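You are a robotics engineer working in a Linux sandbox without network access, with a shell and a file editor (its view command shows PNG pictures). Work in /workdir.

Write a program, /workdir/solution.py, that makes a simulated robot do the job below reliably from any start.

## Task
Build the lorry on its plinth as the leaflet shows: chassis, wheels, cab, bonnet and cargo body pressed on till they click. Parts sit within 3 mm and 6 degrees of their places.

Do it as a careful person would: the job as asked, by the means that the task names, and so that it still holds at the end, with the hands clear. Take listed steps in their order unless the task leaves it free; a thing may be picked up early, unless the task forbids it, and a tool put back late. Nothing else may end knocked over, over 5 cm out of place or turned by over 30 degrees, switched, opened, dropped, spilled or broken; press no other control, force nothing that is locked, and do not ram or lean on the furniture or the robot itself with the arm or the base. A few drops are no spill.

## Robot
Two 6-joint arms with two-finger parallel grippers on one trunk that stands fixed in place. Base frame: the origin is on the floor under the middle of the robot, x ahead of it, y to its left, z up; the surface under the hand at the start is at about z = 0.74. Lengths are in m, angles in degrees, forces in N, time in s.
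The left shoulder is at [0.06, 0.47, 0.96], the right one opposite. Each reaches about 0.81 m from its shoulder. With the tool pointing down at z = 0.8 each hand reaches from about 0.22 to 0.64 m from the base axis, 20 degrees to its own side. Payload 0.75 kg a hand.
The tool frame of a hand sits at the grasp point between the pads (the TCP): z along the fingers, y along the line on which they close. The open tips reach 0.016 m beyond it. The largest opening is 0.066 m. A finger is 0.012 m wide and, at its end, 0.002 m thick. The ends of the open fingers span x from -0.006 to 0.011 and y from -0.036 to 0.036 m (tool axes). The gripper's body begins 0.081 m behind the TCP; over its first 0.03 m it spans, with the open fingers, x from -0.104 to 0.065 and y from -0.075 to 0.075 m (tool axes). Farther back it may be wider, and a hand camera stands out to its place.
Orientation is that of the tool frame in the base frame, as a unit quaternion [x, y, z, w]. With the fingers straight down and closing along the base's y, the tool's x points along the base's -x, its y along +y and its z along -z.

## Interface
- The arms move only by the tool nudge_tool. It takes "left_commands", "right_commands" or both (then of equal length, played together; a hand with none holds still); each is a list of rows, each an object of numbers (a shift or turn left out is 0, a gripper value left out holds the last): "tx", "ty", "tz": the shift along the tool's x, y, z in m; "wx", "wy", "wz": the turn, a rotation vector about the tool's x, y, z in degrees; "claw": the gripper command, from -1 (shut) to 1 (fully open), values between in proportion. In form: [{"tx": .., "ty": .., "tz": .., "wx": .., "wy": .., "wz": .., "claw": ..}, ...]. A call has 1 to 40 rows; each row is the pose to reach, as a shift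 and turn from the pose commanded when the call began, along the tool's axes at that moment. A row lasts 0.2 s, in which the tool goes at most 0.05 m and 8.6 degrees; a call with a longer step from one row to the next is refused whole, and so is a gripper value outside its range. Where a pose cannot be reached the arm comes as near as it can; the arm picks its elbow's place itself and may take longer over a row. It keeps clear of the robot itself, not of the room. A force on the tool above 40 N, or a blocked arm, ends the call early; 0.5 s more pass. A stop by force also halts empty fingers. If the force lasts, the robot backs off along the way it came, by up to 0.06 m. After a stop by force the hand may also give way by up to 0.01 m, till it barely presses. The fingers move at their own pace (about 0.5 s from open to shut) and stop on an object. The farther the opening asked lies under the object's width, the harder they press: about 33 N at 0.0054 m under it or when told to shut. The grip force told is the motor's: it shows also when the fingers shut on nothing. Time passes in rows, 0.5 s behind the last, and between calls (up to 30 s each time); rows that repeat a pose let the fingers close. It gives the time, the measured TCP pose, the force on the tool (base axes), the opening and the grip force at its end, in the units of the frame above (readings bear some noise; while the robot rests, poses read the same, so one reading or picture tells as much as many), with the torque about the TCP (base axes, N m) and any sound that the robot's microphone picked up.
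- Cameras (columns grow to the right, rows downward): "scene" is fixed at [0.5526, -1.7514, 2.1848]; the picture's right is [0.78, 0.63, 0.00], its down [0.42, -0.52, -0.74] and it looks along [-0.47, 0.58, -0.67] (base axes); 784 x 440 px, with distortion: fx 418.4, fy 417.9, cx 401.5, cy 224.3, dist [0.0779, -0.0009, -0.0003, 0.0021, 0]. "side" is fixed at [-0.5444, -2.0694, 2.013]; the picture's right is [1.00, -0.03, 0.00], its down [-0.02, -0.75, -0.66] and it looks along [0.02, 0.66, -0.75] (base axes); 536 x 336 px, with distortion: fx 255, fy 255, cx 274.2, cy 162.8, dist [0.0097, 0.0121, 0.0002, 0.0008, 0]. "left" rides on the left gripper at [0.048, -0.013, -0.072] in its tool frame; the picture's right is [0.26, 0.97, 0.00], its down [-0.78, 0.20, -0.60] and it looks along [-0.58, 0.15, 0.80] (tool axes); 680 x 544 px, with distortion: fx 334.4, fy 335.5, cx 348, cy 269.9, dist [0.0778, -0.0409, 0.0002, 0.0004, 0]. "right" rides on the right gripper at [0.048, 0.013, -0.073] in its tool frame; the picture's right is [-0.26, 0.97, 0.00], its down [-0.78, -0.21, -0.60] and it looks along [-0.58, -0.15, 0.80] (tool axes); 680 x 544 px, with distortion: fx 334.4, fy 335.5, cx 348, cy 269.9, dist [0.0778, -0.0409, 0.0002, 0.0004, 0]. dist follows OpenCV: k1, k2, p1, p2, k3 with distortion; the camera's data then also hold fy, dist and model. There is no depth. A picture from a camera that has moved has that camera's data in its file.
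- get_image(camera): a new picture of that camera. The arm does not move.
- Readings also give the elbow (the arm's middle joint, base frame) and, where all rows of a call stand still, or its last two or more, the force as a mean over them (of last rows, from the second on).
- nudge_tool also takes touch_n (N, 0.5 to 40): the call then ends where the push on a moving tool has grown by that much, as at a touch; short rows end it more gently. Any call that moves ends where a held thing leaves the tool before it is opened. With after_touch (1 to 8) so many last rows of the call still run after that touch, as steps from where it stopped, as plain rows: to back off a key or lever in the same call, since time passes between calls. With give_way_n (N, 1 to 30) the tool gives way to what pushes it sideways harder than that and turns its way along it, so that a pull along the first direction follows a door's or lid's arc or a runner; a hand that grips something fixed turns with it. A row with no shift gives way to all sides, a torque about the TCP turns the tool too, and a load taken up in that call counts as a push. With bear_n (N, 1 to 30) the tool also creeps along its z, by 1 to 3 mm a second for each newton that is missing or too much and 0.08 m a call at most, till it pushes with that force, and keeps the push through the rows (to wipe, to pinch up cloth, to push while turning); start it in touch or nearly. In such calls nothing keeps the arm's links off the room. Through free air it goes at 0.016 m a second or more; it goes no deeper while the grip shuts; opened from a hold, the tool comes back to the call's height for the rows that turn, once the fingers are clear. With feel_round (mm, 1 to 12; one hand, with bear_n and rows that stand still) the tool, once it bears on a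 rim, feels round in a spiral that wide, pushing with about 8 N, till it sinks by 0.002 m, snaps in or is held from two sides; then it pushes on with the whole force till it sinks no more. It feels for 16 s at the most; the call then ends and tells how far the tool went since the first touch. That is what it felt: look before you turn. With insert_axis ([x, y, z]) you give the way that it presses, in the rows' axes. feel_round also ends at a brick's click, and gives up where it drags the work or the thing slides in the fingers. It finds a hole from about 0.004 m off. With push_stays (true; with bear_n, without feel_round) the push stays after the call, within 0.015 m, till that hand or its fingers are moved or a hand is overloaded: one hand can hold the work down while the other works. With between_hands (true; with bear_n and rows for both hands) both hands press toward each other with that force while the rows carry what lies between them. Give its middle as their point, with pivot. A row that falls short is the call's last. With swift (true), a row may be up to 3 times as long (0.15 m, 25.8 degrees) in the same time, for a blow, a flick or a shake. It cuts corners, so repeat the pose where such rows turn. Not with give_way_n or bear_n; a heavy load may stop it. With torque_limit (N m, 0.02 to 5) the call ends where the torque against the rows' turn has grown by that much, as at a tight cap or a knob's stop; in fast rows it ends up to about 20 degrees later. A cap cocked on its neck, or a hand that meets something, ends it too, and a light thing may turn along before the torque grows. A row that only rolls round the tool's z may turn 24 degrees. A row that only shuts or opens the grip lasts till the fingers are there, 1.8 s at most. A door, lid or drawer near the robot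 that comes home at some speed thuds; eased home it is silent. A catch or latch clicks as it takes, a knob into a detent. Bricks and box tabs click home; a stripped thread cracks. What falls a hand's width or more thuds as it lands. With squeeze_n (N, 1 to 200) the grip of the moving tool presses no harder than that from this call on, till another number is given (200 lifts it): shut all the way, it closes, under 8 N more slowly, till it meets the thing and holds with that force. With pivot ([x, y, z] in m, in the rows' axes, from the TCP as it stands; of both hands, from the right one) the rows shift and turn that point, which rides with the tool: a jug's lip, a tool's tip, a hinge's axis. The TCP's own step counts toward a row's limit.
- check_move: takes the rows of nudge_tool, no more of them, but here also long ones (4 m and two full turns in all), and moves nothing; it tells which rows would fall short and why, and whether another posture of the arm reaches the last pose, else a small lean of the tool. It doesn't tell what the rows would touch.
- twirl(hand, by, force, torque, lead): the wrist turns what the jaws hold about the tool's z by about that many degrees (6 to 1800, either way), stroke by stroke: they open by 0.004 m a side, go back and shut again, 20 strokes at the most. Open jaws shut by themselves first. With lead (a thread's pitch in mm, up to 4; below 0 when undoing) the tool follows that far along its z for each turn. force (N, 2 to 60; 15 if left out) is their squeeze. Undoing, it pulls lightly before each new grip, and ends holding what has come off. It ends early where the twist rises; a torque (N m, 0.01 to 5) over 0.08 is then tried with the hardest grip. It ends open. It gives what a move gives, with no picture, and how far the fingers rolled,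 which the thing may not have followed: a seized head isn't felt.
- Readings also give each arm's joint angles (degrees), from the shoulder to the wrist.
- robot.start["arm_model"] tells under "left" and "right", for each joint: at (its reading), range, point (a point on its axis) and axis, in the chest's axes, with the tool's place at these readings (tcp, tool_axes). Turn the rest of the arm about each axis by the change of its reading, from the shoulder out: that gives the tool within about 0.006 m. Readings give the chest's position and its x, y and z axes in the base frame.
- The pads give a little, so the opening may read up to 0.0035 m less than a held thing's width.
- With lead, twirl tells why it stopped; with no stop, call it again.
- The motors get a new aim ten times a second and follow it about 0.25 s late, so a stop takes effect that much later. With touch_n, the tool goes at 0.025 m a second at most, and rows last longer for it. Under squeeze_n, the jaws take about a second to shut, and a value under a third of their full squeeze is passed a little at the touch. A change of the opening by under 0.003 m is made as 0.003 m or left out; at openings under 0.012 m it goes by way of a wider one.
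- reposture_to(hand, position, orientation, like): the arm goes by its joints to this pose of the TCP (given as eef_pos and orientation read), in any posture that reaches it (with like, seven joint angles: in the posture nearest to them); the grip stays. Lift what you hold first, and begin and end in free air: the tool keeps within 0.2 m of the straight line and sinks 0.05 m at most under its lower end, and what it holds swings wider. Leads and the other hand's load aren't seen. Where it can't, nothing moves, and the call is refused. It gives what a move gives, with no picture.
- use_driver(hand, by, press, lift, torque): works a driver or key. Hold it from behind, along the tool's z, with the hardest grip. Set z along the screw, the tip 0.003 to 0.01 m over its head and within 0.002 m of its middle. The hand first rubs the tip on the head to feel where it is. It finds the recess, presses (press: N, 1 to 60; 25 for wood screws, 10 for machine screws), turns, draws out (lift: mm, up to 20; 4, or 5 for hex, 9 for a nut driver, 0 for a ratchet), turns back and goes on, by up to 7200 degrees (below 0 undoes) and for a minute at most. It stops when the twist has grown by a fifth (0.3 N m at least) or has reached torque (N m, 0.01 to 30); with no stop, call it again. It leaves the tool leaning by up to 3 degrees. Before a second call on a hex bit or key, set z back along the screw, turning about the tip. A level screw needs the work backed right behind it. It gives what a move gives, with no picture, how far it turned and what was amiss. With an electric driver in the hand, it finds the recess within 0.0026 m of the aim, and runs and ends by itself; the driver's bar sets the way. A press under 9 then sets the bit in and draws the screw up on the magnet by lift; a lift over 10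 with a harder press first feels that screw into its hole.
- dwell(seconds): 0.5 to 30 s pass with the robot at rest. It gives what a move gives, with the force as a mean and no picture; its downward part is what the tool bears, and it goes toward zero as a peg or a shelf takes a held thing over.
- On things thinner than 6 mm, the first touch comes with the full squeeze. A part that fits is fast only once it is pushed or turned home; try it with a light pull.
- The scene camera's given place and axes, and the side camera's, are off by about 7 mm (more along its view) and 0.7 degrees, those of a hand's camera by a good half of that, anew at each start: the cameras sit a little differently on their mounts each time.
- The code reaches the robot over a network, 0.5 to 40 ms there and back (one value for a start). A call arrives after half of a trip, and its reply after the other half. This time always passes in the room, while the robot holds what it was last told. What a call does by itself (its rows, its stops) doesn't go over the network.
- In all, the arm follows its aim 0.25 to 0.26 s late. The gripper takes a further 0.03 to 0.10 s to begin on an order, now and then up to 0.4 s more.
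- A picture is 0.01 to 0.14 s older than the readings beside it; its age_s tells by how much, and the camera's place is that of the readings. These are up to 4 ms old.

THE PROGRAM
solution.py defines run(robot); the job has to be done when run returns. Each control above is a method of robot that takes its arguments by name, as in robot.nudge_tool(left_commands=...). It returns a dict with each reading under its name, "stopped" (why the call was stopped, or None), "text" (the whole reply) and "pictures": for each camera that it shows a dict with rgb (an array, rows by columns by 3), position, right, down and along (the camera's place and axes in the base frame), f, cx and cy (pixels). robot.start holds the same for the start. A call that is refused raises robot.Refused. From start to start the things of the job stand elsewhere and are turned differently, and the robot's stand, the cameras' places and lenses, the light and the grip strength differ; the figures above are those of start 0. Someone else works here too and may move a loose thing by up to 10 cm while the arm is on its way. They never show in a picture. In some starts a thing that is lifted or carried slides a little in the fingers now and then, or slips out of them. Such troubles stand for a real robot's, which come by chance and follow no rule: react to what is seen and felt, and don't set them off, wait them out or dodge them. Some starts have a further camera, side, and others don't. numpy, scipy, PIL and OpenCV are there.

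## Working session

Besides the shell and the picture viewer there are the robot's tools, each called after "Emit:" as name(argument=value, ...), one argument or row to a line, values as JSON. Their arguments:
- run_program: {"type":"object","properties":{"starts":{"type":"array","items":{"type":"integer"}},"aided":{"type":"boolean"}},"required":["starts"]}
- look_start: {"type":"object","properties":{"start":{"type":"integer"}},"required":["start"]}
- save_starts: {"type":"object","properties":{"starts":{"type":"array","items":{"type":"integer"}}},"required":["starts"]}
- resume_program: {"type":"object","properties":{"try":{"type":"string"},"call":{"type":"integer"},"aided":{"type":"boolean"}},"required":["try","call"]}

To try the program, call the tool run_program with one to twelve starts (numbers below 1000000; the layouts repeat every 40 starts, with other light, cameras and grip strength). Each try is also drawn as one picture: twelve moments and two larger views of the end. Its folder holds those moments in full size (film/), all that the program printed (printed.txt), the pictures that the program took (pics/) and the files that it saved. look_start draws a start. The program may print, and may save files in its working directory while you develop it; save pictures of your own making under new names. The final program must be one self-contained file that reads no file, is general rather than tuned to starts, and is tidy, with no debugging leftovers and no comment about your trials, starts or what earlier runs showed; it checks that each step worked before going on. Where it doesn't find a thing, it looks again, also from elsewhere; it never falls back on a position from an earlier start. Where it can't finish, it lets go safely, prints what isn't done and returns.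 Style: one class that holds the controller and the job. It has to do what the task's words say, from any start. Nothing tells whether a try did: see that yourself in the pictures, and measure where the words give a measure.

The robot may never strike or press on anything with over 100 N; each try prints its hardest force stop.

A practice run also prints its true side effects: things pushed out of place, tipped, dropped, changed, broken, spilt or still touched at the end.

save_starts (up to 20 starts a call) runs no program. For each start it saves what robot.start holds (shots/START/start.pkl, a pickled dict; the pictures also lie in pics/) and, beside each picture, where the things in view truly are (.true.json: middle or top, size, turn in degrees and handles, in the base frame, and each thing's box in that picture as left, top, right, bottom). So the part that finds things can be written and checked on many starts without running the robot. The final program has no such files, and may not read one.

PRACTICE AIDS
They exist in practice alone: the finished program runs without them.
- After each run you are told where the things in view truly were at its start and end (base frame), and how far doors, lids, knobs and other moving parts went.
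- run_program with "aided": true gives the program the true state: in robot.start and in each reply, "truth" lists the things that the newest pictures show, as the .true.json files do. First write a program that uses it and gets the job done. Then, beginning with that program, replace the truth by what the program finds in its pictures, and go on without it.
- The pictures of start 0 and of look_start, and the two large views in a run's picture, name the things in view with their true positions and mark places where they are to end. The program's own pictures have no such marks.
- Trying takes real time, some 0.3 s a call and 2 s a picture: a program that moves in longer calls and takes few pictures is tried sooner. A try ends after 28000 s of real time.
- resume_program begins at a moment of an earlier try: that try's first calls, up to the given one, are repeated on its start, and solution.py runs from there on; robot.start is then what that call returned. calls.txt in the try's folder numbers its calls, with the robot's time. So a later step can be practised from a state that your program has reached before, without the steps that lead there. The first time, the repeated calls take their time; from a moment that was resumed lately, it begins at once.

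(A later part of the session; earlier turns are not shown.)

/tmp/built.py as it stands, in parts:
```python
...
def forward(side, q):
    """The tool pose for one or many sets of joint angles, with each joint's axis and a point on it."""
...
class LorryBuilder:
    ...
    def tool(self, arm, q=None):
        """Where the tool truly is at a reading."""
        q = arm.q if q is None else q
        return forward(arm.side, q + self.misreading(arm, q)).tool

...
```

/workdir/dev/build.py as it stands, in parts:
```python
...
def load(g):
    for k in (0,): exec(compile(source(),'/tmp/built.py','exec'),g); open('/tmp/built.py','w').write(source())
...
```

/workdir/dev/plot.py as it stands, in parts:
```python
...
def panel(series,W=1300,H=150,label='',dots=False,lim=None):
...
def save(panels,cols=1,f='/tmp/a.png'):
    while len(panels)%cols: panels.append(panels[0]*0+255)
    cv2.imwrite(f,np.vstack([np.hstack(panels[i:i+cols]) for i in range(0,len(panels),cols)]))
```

```bash
cd /workdir/dev; cat > an7.py <<'E'
from jt import *
from plot import *
def aims(side,c,q,w):
    ch=forward(side,q); J=np.concatenate([np.cross(ch.axes,ch.tool[:,None,:3,3]-ch.points),ch.axes],2); tau=(J@w[...,None])[...,0]
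    a=c.copy(); a[:,3:]=q[:,3:]; a[:,4]-=tau[:,4]*0.32*0.6; a[:,3:]-=(a-c)[:,3:].mean(0)
    p=forward(side,c).tool[:,:3,3]
    for _ in range(3):
        ch=forward(side,a); Jp=np.radians(np.cross(ch.axes,ch.tool[:,None,:3,3]-ch.points))[:,:3].transpose(0,2,1)
        a[:,:3]+=np.linalg.solve(Jp,(p-ch.tool[:,:3,3])[...,None])[...,0]
    return a
if __name__=='__main__':
    o=pickle.load(open(f'/workdir/runs/021_start5/noise.pkl','rb'))[:200]; a=int(sys.argv[1]); side=1-2*a
    t=np.arange(len(o)); c,q,w=(np.array([x[a][i] for x in o]) for i in range(3))
    Rc,Ra=forward(side,c).tool[:,:3,:3],forward(side,aims(side,c,q,w)).tool[:,:3,:3]; R0=Rc[39]; print(R0,Rotation.from_matrix(R0).as_quat())
    f=lambda R:np.degrees(Rotation.from_matrix(R).as_rotvec())
    P=[panel([(t,f(Rc@R0.T)[:,k]),(t,f(Ra@R0.T)[:,k])],W=1500,H=170,label='base '+'xyz'[k]) for k in range(3)]
    P+=[panel([(t,f(R0.T@Rc)[:,k]),(t,f(R0.T@Ra)[:,k])],W=1500,H=170,label='tool '+'xyz'[k]) for k in range(3)]
    save(P)
E
python3 an7.py 0
```

```text
[[-0.68  0.53  0.52]
 [ 0.67  0.74  0.12]
 [-0.32  0.43 -0.85]] [0.33 0.9  0.15 0.23]
```

View /tmp/a.png

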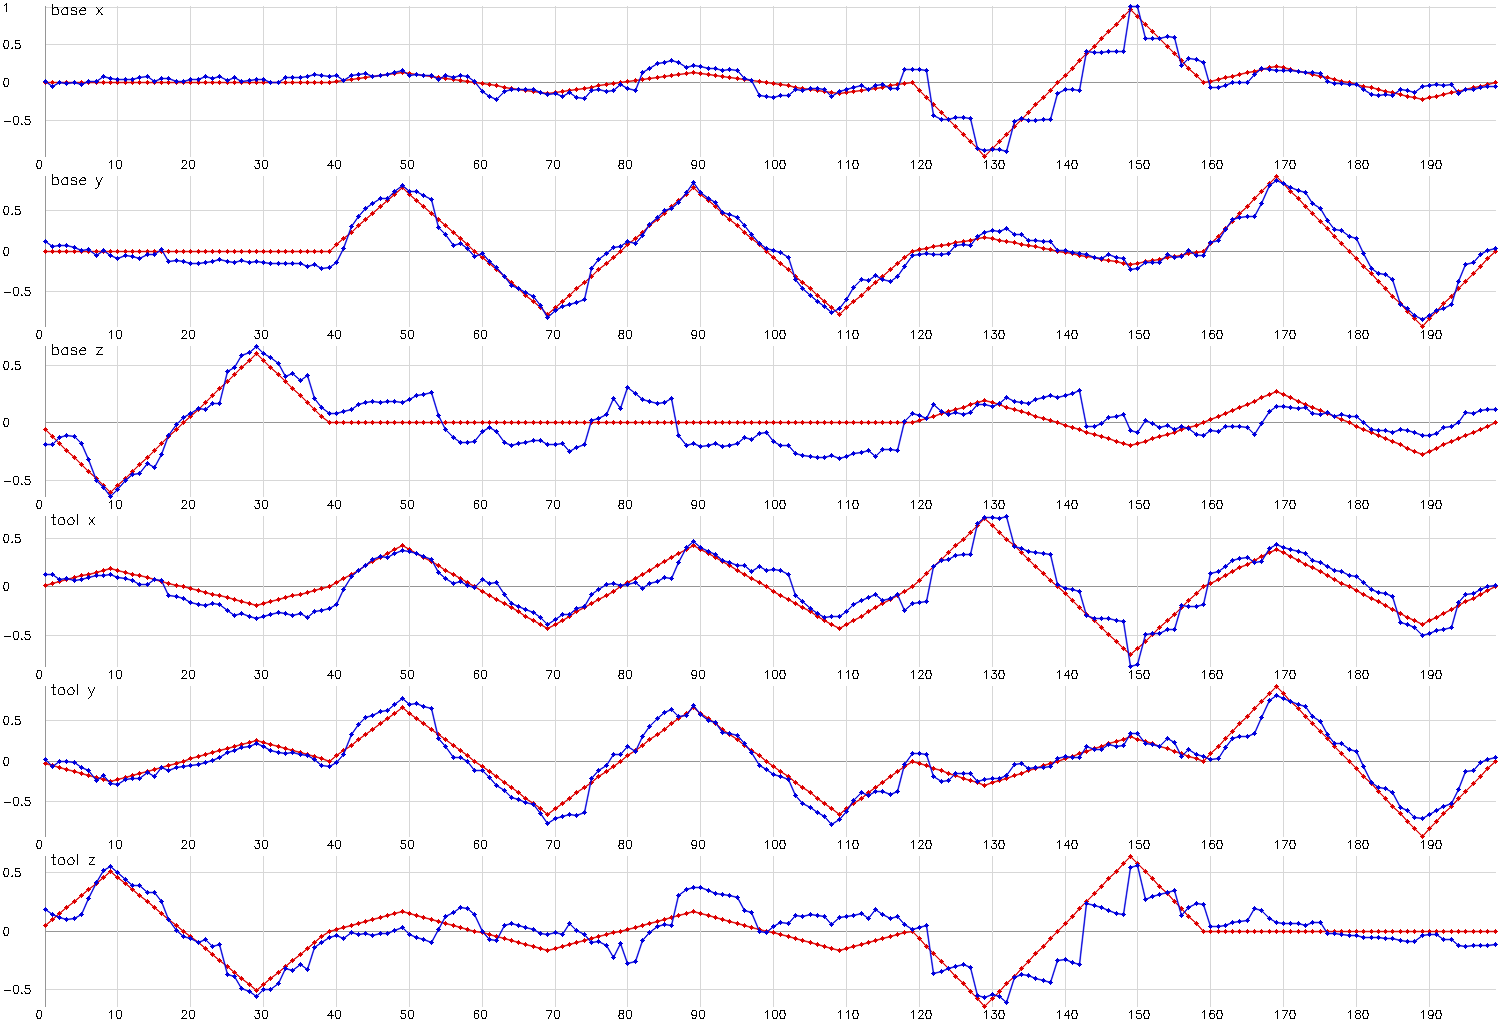

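```bash
cd /workdir/dev; cat > an8.py <<'E'
from an7 import *
np.set_printoptions(precision=2,suppress=True,linewidth=200,sign=' ')
O=[pickle.load(open(f'/workdir/runs/020_start{s}/noise.pkl','rb')) for s in (5,13)]
f=lambda R:np.degrees(Rotation.from_matrix(R).as_rotvec())
g=np.arange(-3,3.01,0.1); F=np.stack(np.meshgrid(g,g,g[30:]),-1).reshape(-1,3); F=F[np.linalg.norm(F,axis=1)>0.6]
for a in range(2):
    side=1-2*a; E=[]
    for o in O:
        c,q,w=(np.array([x[a][i] for x in o]) for i in range(3))
        Rc,Ra=forward(side,c).tool[:,:3,:3],forward(side,aims(side,c,q,w)).tool[:,:3,:3]
        r=f(Rc@Rc[0].T); e=f(Ra@Rc.transpose(0,2,1)); e-=e.mean(0); E.append(e)
        S=np.concatenate([(np.abs(np.exp(2j*np.pi*Fk@r.T)@e)**2).sum(1) for Fk in np.array_split(F,40)])/len(e)/(e**2).sum()
        out=[]
        for _ in range(5):
            k=S.argmax(); out.append('%s %.3f'%(F[k],S[k])); S[np.linalg.norm(F-F[k],axis=1)<0.5]=0
        print(a,c[0],' | '.join(out))
    print('corr',[np.corrcoef(E[0][:,k],E[1][:,k])[0,1].round(2) for k in range(3)], Rc[0], Rotation.from_matrix(Rc[0]).as_quat())
E
OMP_NUM_THREADS=1 python3 an8.py
```

```text
0 [ 10.    43.41  57.86 -16.02  49.9  -23.  ] [ 1.   0.1  1.4] 0.081 | [ 0.  -0.1  0.6] 0.078 | [ 0.7 -0.5  1.2] 0.077 | [ 0.7  0.2  1. ] 0.069 | [ 1.  -0.6  1.7] 0.066
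0 [ 10.    43.41  57.86 -16.02  49.9  -23.  ] [-0.2 -0.1  0.6] 0.141 | [-0.6  0.1  0. ] 0.099 | [ 0.6 -0.1  0. ] 0.099 | [ 0.7 -0.5  1. ] 0.099 | [ 0.3 -0.2  1.6] 0.095
corr [np.float64(0.47), np.float64(0.08), np.float64(0.51)] [[-0.68  0.53  0.52]
 [ 0.67  0.74  0.12]
 [-0.32  0.43 -0.85]] [ 0.33  0.9   0.15  0.23]
1 [ 10.    13.68  99.87  30.05  59.95  20.  ] [ 0.6  0.2  0.1] 0.079 | [ 0.4 -0.1  0.5] 0.078 | [-0.6 -0.2  0. ] 0.075 | [ 2.7 -0.3  1.1] 0.058 | [ 0.5 -0.4  0.1] 0.054
1 [ 10.    13.68  99.87  30.05  59.95  20.  ] [-0.6  0.   0.1] 0.160 | [ 0.6  0.   0. ] 0.159 | [ 0.6  0.   0.5] 0.083 | [-0.2  0.1  1.1] 0.064 | [-1.3  0.3  1.4] 0.062
corr [np.float64(0.65), np.float64(0.75), np.float64(0.55)] [[-0.92  0.38  0.08]
 [ 0.38  0.81  0.45]
 [ 0.11  0.45 -0.89]] [ 0.2   0.95  0.24 -0.01]
```

```bash
cd /workdir; ls; wc -l src/*.py; ls dev
```

```text
__pycache__
dev
pics
runs
shots
solution.py
src
start0
   174 src/a_geo.py
   142 src/b_parts.py
   156 src/c_see.py
   158 src/d_arm.py
   282 src/e_state.py
   209 src/f_find.py
   259 src/g_move.py
   132 src/h_plan.py
   439 src/i_job.py
  1951 total
an1.py
an2.py
an3.py
an4.py
an5.py
an6.py
an7.py
an8.py
ba.py
band.py
base0.py
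build.py
cache
cam.py
chk_find.py
chk_plan.py
dims.py
dry.py
ed.py
eng.py
f16.py
fake.py
fitcal.py
fric.py
grip0.py
grip1.py
harness.py
jt.py
kin.py
lg.sh
m0.py
masks5.pkl
mk.sh
models.py
mount.py
mount2.py
ov.py
params.json
plot.py
replay.py
resid.py
servo.py
sheet.py
show.py
sm.sh
snap.py
state5.pkl
stiff.py
t_exp.py
t_id.py
t_job.py
t_noise.py
t_servo.py
t_survey.py
testA.py
tone_stats.py
truth.py
up.py
```

```bash
cd /workdir; cat src/g_move.py
```

```text
    # ------------------------------------------------------------ moving

    def play(self, tracks):
        """Sends (arm, commanded poses) tracks in step; tells whether they ran to their end."""
        length = max(len(poses) for _, poses in tracks)
        for begin in range(0, length, 40):
            rows, ends = {}, []
            for arm, poses in tracks:
                poses = [poses[min(k, len(poses) - 1)] for k in range(begin, min(begin + 40, length))]
                shifts = [gap(arm.command, T) * ([1] * 3 + [180 / np.pi] * 3) for T in poses]
                rows[arm.name + '_commands'] = [
                    dict(zip(('tx', 'ty', 'tz', 'wx', 'wy', 'wz'), map(float, v)), claw=arm.claw) for v in shifts]
                ends.append(poses[-1])
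            self.read(self.robot.nudge_tool(**rows))
            text, stopped = self.reply['text'], self.reply['stopped']
            for (arm, _), end in zip(tracks, ends):
                arm.command = arm.reading if stopped else end
                arm.adrift |= bool(stopped) or 'out of reach' in text
            if stopped:
                return False
        return True

    def drive(self, tracks):
        """Plays tracks that have to run to their end."""
        if not self.play([(arm, self.bridged(arm.command, poses)) for arm, poses in tracks]):
            raise RuntimeError(self.reply['stopped'])

    def lead(self, arm, q, drift):
        """How far the command has to lead soft joints that drift up (1), down (-1) or not at all."""
        sag = np.array([[[0, 0.85, 0.2, 0.2, 0.2, 0]], [[0, 0.3, 0.2, 0.2, 0.2, 0]]]) * gravity_load(arm.side, q)
        falling, rising = arm.lag[:, None] - sag
        return (rising + falling) / 2 + drift * (rising - falling) / 2

    def track(self, arm, waypoints, pace, force=np.zeros(3)):
        """Commanded poses that take the readings through the waypoints, and the joints' drift at the end."""
        path = [arm.q]
        for q in waypoints:
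            tools = forward(arm.side, np.linspace(path[-1], q, 9)).tool
            strides = np.linalg.norm(np.reshape([gap(A, B) for A, B in zip(tools, tools[1:])], (-1, 2, 3)), axis=2)
            path += list(np.linspace(path[-1], q, int(8 * (strides / [0.032, 0.11]).max() / pace) + 2)[1:])
        drifts = [np.zeros(6)]
        for change in np.diff(path, axis=0):
            drifts.append(np.clip(drifts[-1] + change / 0.1, -1, 1))
        path, drifts = np.array(path[1:] + path[-1:] * 2), np.array(drifts[1:] + drifts[-1:] + drifts[:1])
        commands = path + self.lead(arm, path, drifts) + give(arm.side, path, force, TIP_CORNERS.mean(0))
        return forward(arm.side, commands).tool, drifts[-2]

    @staticmethod
    def bridged(start, poses):
        """The poses, with others in between wherever a row would be too long."""
        rows = [start]
        for T in poses:
            last, v = rows[-1], gap(rows[-1], T)
            count = int(max(np.linalg.norm(v[:3]) / 0.048, np.linalg.norm(v[3:]) / 0.145)) + 1
            rows += [last @ step(v * k / count) for k in range(1, count + 1)]
        return rows[1:]

    def follow(self, arm, waypoints, pace=1.0, learn=True):
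        poses, drift = self.track(arm, waypoints, pace)
        self.drive([(arm, poses)])
        if learn:
            arm.lag += 0.3 * np.clip(waypoints[-1] - arm.q, -0.4, 0.4) * np.array([drift == -1, drift == 1])

    def line(self, arm, T):
        """Waypoints of the straight way to T, as far as the arm reaches."""
        start = self.tool(arm)
        v = gap(start, T)
        count = int(np.linalg.norm(v[:3]) / 0.012) + 1
        q = self.joints(arm, np.array([start @ step(v * k / count) for k in range(1, count + 1)]))
        return list(q[np.cumprod(joint_room(q) > -4) > 0]) or [arm.q]

    def settle(self, arm, T, within=0.0007):
        """Goes straight to a pose nearby, and corrects until the readings agree."""
        for _ in range(4):
            error = gap(self.tool(arm), T)
            if np.linalg.norm(error[:3]) < within and np.linalg.norm(error[3:]) < within * 12:
                return
            self.follow(arm, self.line(arm, T), 0.4)

    def open_to(self, arm, width):
        arm.claw = float(np.clip(2 * width / FULL_OPENING - 1, -1, 1))
        self.drive([(arm, [arm.command] * 2)])

    def park(self, arm):
        """Takes an arm out of the way; there, an absolute move makes its commanded pose known again."""
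        if arm.command is not None and np.abs(arm.q - PARK).max() > 4:
            self.travel(arm, PARK)
        if arm.adrift:
            arm.command, arm.adrift = forward(arm.side, PARK).tool, False
            self.read(self.robot.reposture_to(
                hand=arm.name, position=arm.command[:3, 3].tolist(), like=np.insert(PARK, 2, 0).tolist(),
                orientation=Rotation.from_matrix(arm.command[:3, :3]).as_quat().tolist()))

    def exert(self, arm, T, force, point):
        """Pushes with a point of the tool, so that the tool keeps the pose T for all that its joints give."""
        q = self.joints(arm, T)[None]
        bend = give(arm.side, q, force, point)
        command = forward(arm.side, q + bend + self.lead(arm, q, np.clip(bend / 0.2, -1, 1))).tool[0]
        self.drive([(arm, [arm.command @ step(gap(arm.command, command) / 2), command, command])])

    def push(self, arm, way, point, forces):
        """Pushes straight along a way, harder and harder, till it clicks or gives way; tells whether it clicked."""
        start, extra, clicks = self.tool(arm), np.zeros(3), self.clicks
        for force in forces:
            shift = self.tool(arm)[:3, 3] - start[:3, 3]
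            if self.clicks > clicks or np.linalg.norm(shift) > 0.008:
                break
            self.exert(arm, pose(way * (shift @ way)) @ start, way * force + extra, point)
            extra = np.clip(extra + 0.6 * np.clip(way * force + arm.force, -5, 5), -10, 10)
        return self.clicks > clicks

    def lean(self, arm, degrees):
        """Sets the joints' aims so far from where they would rest."""
        q = arm.q[None]
        self.drive([(arm, forward(arm.side, q + self.lead(arm, q, 0) + degrees).tool)])

    def relax(self, arm, force=np.zeros(3)):
        self.lean(arm, give(arm.side, arm.q, force, PINCH_POINT))

    def creep(self, arm, T, point, way, radius):
        """Edges a point of the tool along a way to where it is at T, barely pressing; circles where it catches."""
        across, offset = np.linalg.svd(way[None])[2][1:], np.zeros(3)
        extra, keenness, last, mark, stuck, loads = np.zeros(6), 1.0, arm.q, np.inf, 0, []
        while True:
            tool = self.tool(arm)
            error = apply(T, point) - apply(tool, point)
            left, stuck = error @ way, stuck + 1
            if left < mark - 0.0006:
                offset = way * left - error if stuck > 12 and radius else offset
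                mark, stuck = left, 0
            loads.append(-arm.force @ way)
            load = loads[-1] - np.clip(np.median(loads[:5]), -2, 2)
            self.trace(left, error - way * left, load, keenness, stuck)
            angle = np.sqrt(3.3 * max(stuck - 8, 0))
            circling = np.array([np.cos(angle), np.sin(angle)]) @ across * angle * 0.00014
            if left < -0.001 or left < 0.0012 and (load > 3 or stuck > 5) or stuck > 12 and angle * 0.00014 > radius:
                return self.relax(arm, way * 1.5 * (left < 0.0012))
            aside, ease = error - way * left + offset + circling * bool(radius), np.clip(1 - load / 4, -1.5, 1)
            ahead = 0.0012 * np.clip(1.3 - np.linalg.norm(aside) / 0.0006, 0.1, 1) * max(ease, -0.3)
            twist = tool[:3, :3] @ gap(tool, T)[3:]
            twist = 0.3 * (twist - np.clip(twist, -0.005, 0.005))
            scale = np.repeat([1000, 110], 3)
            rates = point_rates(arm.side, arm.q, point) * scale[:, None] * NIMBLENESS
            solve = NIMBLENESS[:, None] * np.linalg.solve(rates.T @ rates + 0.6 * np.eye(6), rates.T) * scale
            change, sinking = solve @ np.r_[aside + way * ahead, twist], np.clip(solve[1, :3] @ way / 60, -1, 1)
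            extra = np.where((np.abs(arm.q - last) > 0.07) | (extra * change < 0), 0, extra)
            extra = np.clip(extra + change * [0.4, 0.8, 0.4, 0.4, 0.4, 0.4], -STICTION * 0.4 - 0.3, STICTION * 0.4 + 0.3)
            keenness, last = np.clip(keenness + 0.25 * ease, -0.4, 1), arm.q
            urge = 0.45 * np.clip(change / 0.05, -1, 1)
            urge[1] = urge[1] * (1 - abs(sinking)) + 0.8 * keenness * sinking
            self.lean(arm, urge * STICTION + extra)

    # ------------------------------------------------------------ keeping clear

    def limbs(self, arm, q=None):
        """An arm's fingers, hand and forearm as obstacles."""
        q = arm.q if q is None else q
        chain = forward(arm.side, q + self.misreading(arm, q))
        along = Rotation.align_vectors([chain.points[3] - chain.points[2]], [Z])[0].as_matrix()
        return self.fingers(chain.tool, arm.width) + [
            (self.forms['hand'], chain.tool), (self.forms['forearm'], pose(chain.points[2], along))]

    def obstacles(self, but=()):
        return [self.table, self.platform, self.leaflet] + self.items(but)

    def hand_balls(self, width):
        """The hand as balls in the tool's axes; they grow with the distance from the fingertips."""
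        finger = self.finger_skin + Y * width / 2
        points = np.vstack([finger, finger * [1, -1, 1], self.hand_skin])
        return points, np.interp(-points[:, 2], [0.0, 0.04, 0.1], [0, 0.002, 0.006])

    def room(self, arm, q, width, items, limit=0.008, load=None):
        """The least gap between the items and an arm, with the body that it holds, at each of many readings."""
        chain = forward(arm.side, q + self.misreading(arm, q))
        points, radii = self.hand_balls(width)
        if load:
            extra = apply(load.T, load.form.points[load.form.lottery < 0.25])
            points, radii = np.vstack([points, extra]), np.r_[radii, np.zeros(len(extra))]
        forearms = pose(chain.points[:, 2], chain.axes[:, 3, :, None] * -arm.side * Z)
        return np.minimum(clearance(items, chain.tool, points, radii, limit),
                          clearance(items, forearms, np.linspace(0 * Z, FOREARM * Z, 8), 0.04, limit))

    def route(self, arm, q):
        """Waypoints of the lowest clear way to a reading; none where there is no such way."""
        items, options = self.obstacles([arm.held]) + self.limbs(self.other(arm)), []
        for height in (0, 0.05, 0.1, 0.16, 0.22):
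            top = max(self.tool(arm)[2, 3], self.tool(arm, q)[2, 3]) + height
            route = [arm.q] + [self.raised(arm, end, top) for end in (arm.q, q) if height] + [q]
            path = np.vstack([np.linspace(a, b, int(np.abs(b - a).max() / 1.5) + 2) for a, b in zip(route, route[1:])])
            gaps = self.room(arm, path, arm.width, items, 0.025, arm.held)
            tips = self.tool(arm, path)[:, :3, 3]
            wanted = np.minimum(*[gaps[k] - 0.002 + 0.15 * np.linalg.norm(tips - tips[k], axis=1) for k in (0, -1)])
            if gaps.min() > min(gaps[0], gaps[-1], 0.002) - 0.001:
                options.append(((gaps - np.minimum(wanted, 0.024)).min(), route))
                if options[-1][0] > 0:
                    break
        return max(options, key=lambda option: option[0])[1][1:] if options else []

    def travel(self, arm, q):
        route = self.route(arm, q)
        if not route:
            raise RuntimeError('no clear way')
        self.follow(arm, route)

    def raised(self, arm, q, level):
        """A reading with the tool above where it is at q: straight up as far as it reaches, then from the shoulder."""
        T = self.tool(arm, q)
        for share in (1, 0.7, 0.4, 0):
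            higher = self.joints(arm, pose(Z * share * (level - T[2, 3])) @ T)
            if joint_room(higher) > -3 and np.abs(higher - q).max() < 50:
                break
        reach = np.hypot(T[0, 3] - 0.06, T[1, 3] - 0.47 * arm.side)
        return higher - np.eye(6)[1] * np.degrees((1 - share) * (level - T[2, 3]) / reach)

    def face(self, arm, target, sights, turned=0.0, avoid=()):
        """Makes the camera look at a point, by the cheapest sight that the arm can take; tells whether it could."""
        lens, tools, costs = arm.mount @ pose(rotation=turn(X, 16)), [], []
        for direction, distance, cost in sights:
            rolls = Rotation.align_vectors([direction], [Z])[0].as_matrix() @ about(Z, np.arange(0, 360, 15))
            tools += list(pose(target - direction * distance, rolls) @ inverse(lens))
            costs += [cost] * len(rolls)
        q = self.joints(arm, np.array(tools))
        costs = costs + 0.7 * np.abs(q[:, 3]) + 0.5 * np.abs(q[:, 5] - turned) + 1e4 * (joint_room(q) < 4)
        items = self.obstacles([arm.held]) + self.limbs(self.other(arm)) + list(avoid)
        for some in np.array_split(np.argsort(costs)[:(costs < 1e4).sum()], 20):
            clear = some[self.room(arm, q[some], arm.width, items, 0.03, arm.held) > 0.029] if len(some) else some
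            route = self.route(arm, q[clear[0]]) if len(clear) else []
            if route:
                self.follow(arm, route)
                return True
        return False

    def watch(self, holder, carrier, T):
        """Brings the free hand to where it sees a part go onto its carrier at T; returns the arms that see it."""
        arm, body, spot = self.other(holder), holder.held, (T @ holder.held.T)[:3, 3]
        marks = [apply(self.where(thing), thing.form.points) for thing in (body, carrier)]
        marks = [points[np.argsort(np.linalg.norm(points - spot, axis=1) * self.random.random(len(points)))[:120]]
                 for points in marks]
        items, own = self.items() + self.limbs(holder), unit(spot - (T @ holder.mount)[:3, 3])
        directions = [turn(Z, heading) @ turn(Y, dip) @ X for heading in range(0, 360, 20) for dip in (22, 36, 50)]
        merits = []
        for direction in directions:
            eye = spot - direction * 0.2
            shown = [(cast(items, eye, unit(points - eye)).t > np.linalg.norm(points - eye, axis=1) - 0.001).mean()
                     for points in marks]
            merits.append(np.sqrt(np.prod(np.add(shown, 0.01))) * (0.3 + np.linalg.norm(np.cross(direction, own))))
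        sights = [(direction, distance, 300 * (1 - merit / max(merits)) + 900 * distance)
                  for direction, merit in zip(directions, merits) for distance in (0.17, 0.21, 0.26, 0.32)]
        ahead = [limb for back in (0, HOVER) for limb in self.limbs(holder, self.joints(holder, T @ pose(-Z * back)))]
        self.open_to(arm, FULL_OPENING)
        return [holder, arm] if self.face(arm, spot, sights, avoid=ahead) else [holder]

    def back_off(self, arm):
        """Draws the hand back along its fingers or upward, whichever is clearer."""
        T, items = self.tool(arm), self.obstacles([arm.held])
        ways = [self.line(arm, pose(way * HOVER) @ T) for way in (-T[:3, 2], unit(Z - T[:3, 2]), Z)]
        gaps = [self.room(arm, np.array(way), arm.width, items, 0.002, arm.held).min() + 1e-4 * len(way) for way in ways]
        self.follow(arm, ways[int(np.argmax(gaps))], 0.3, learn=False)
```

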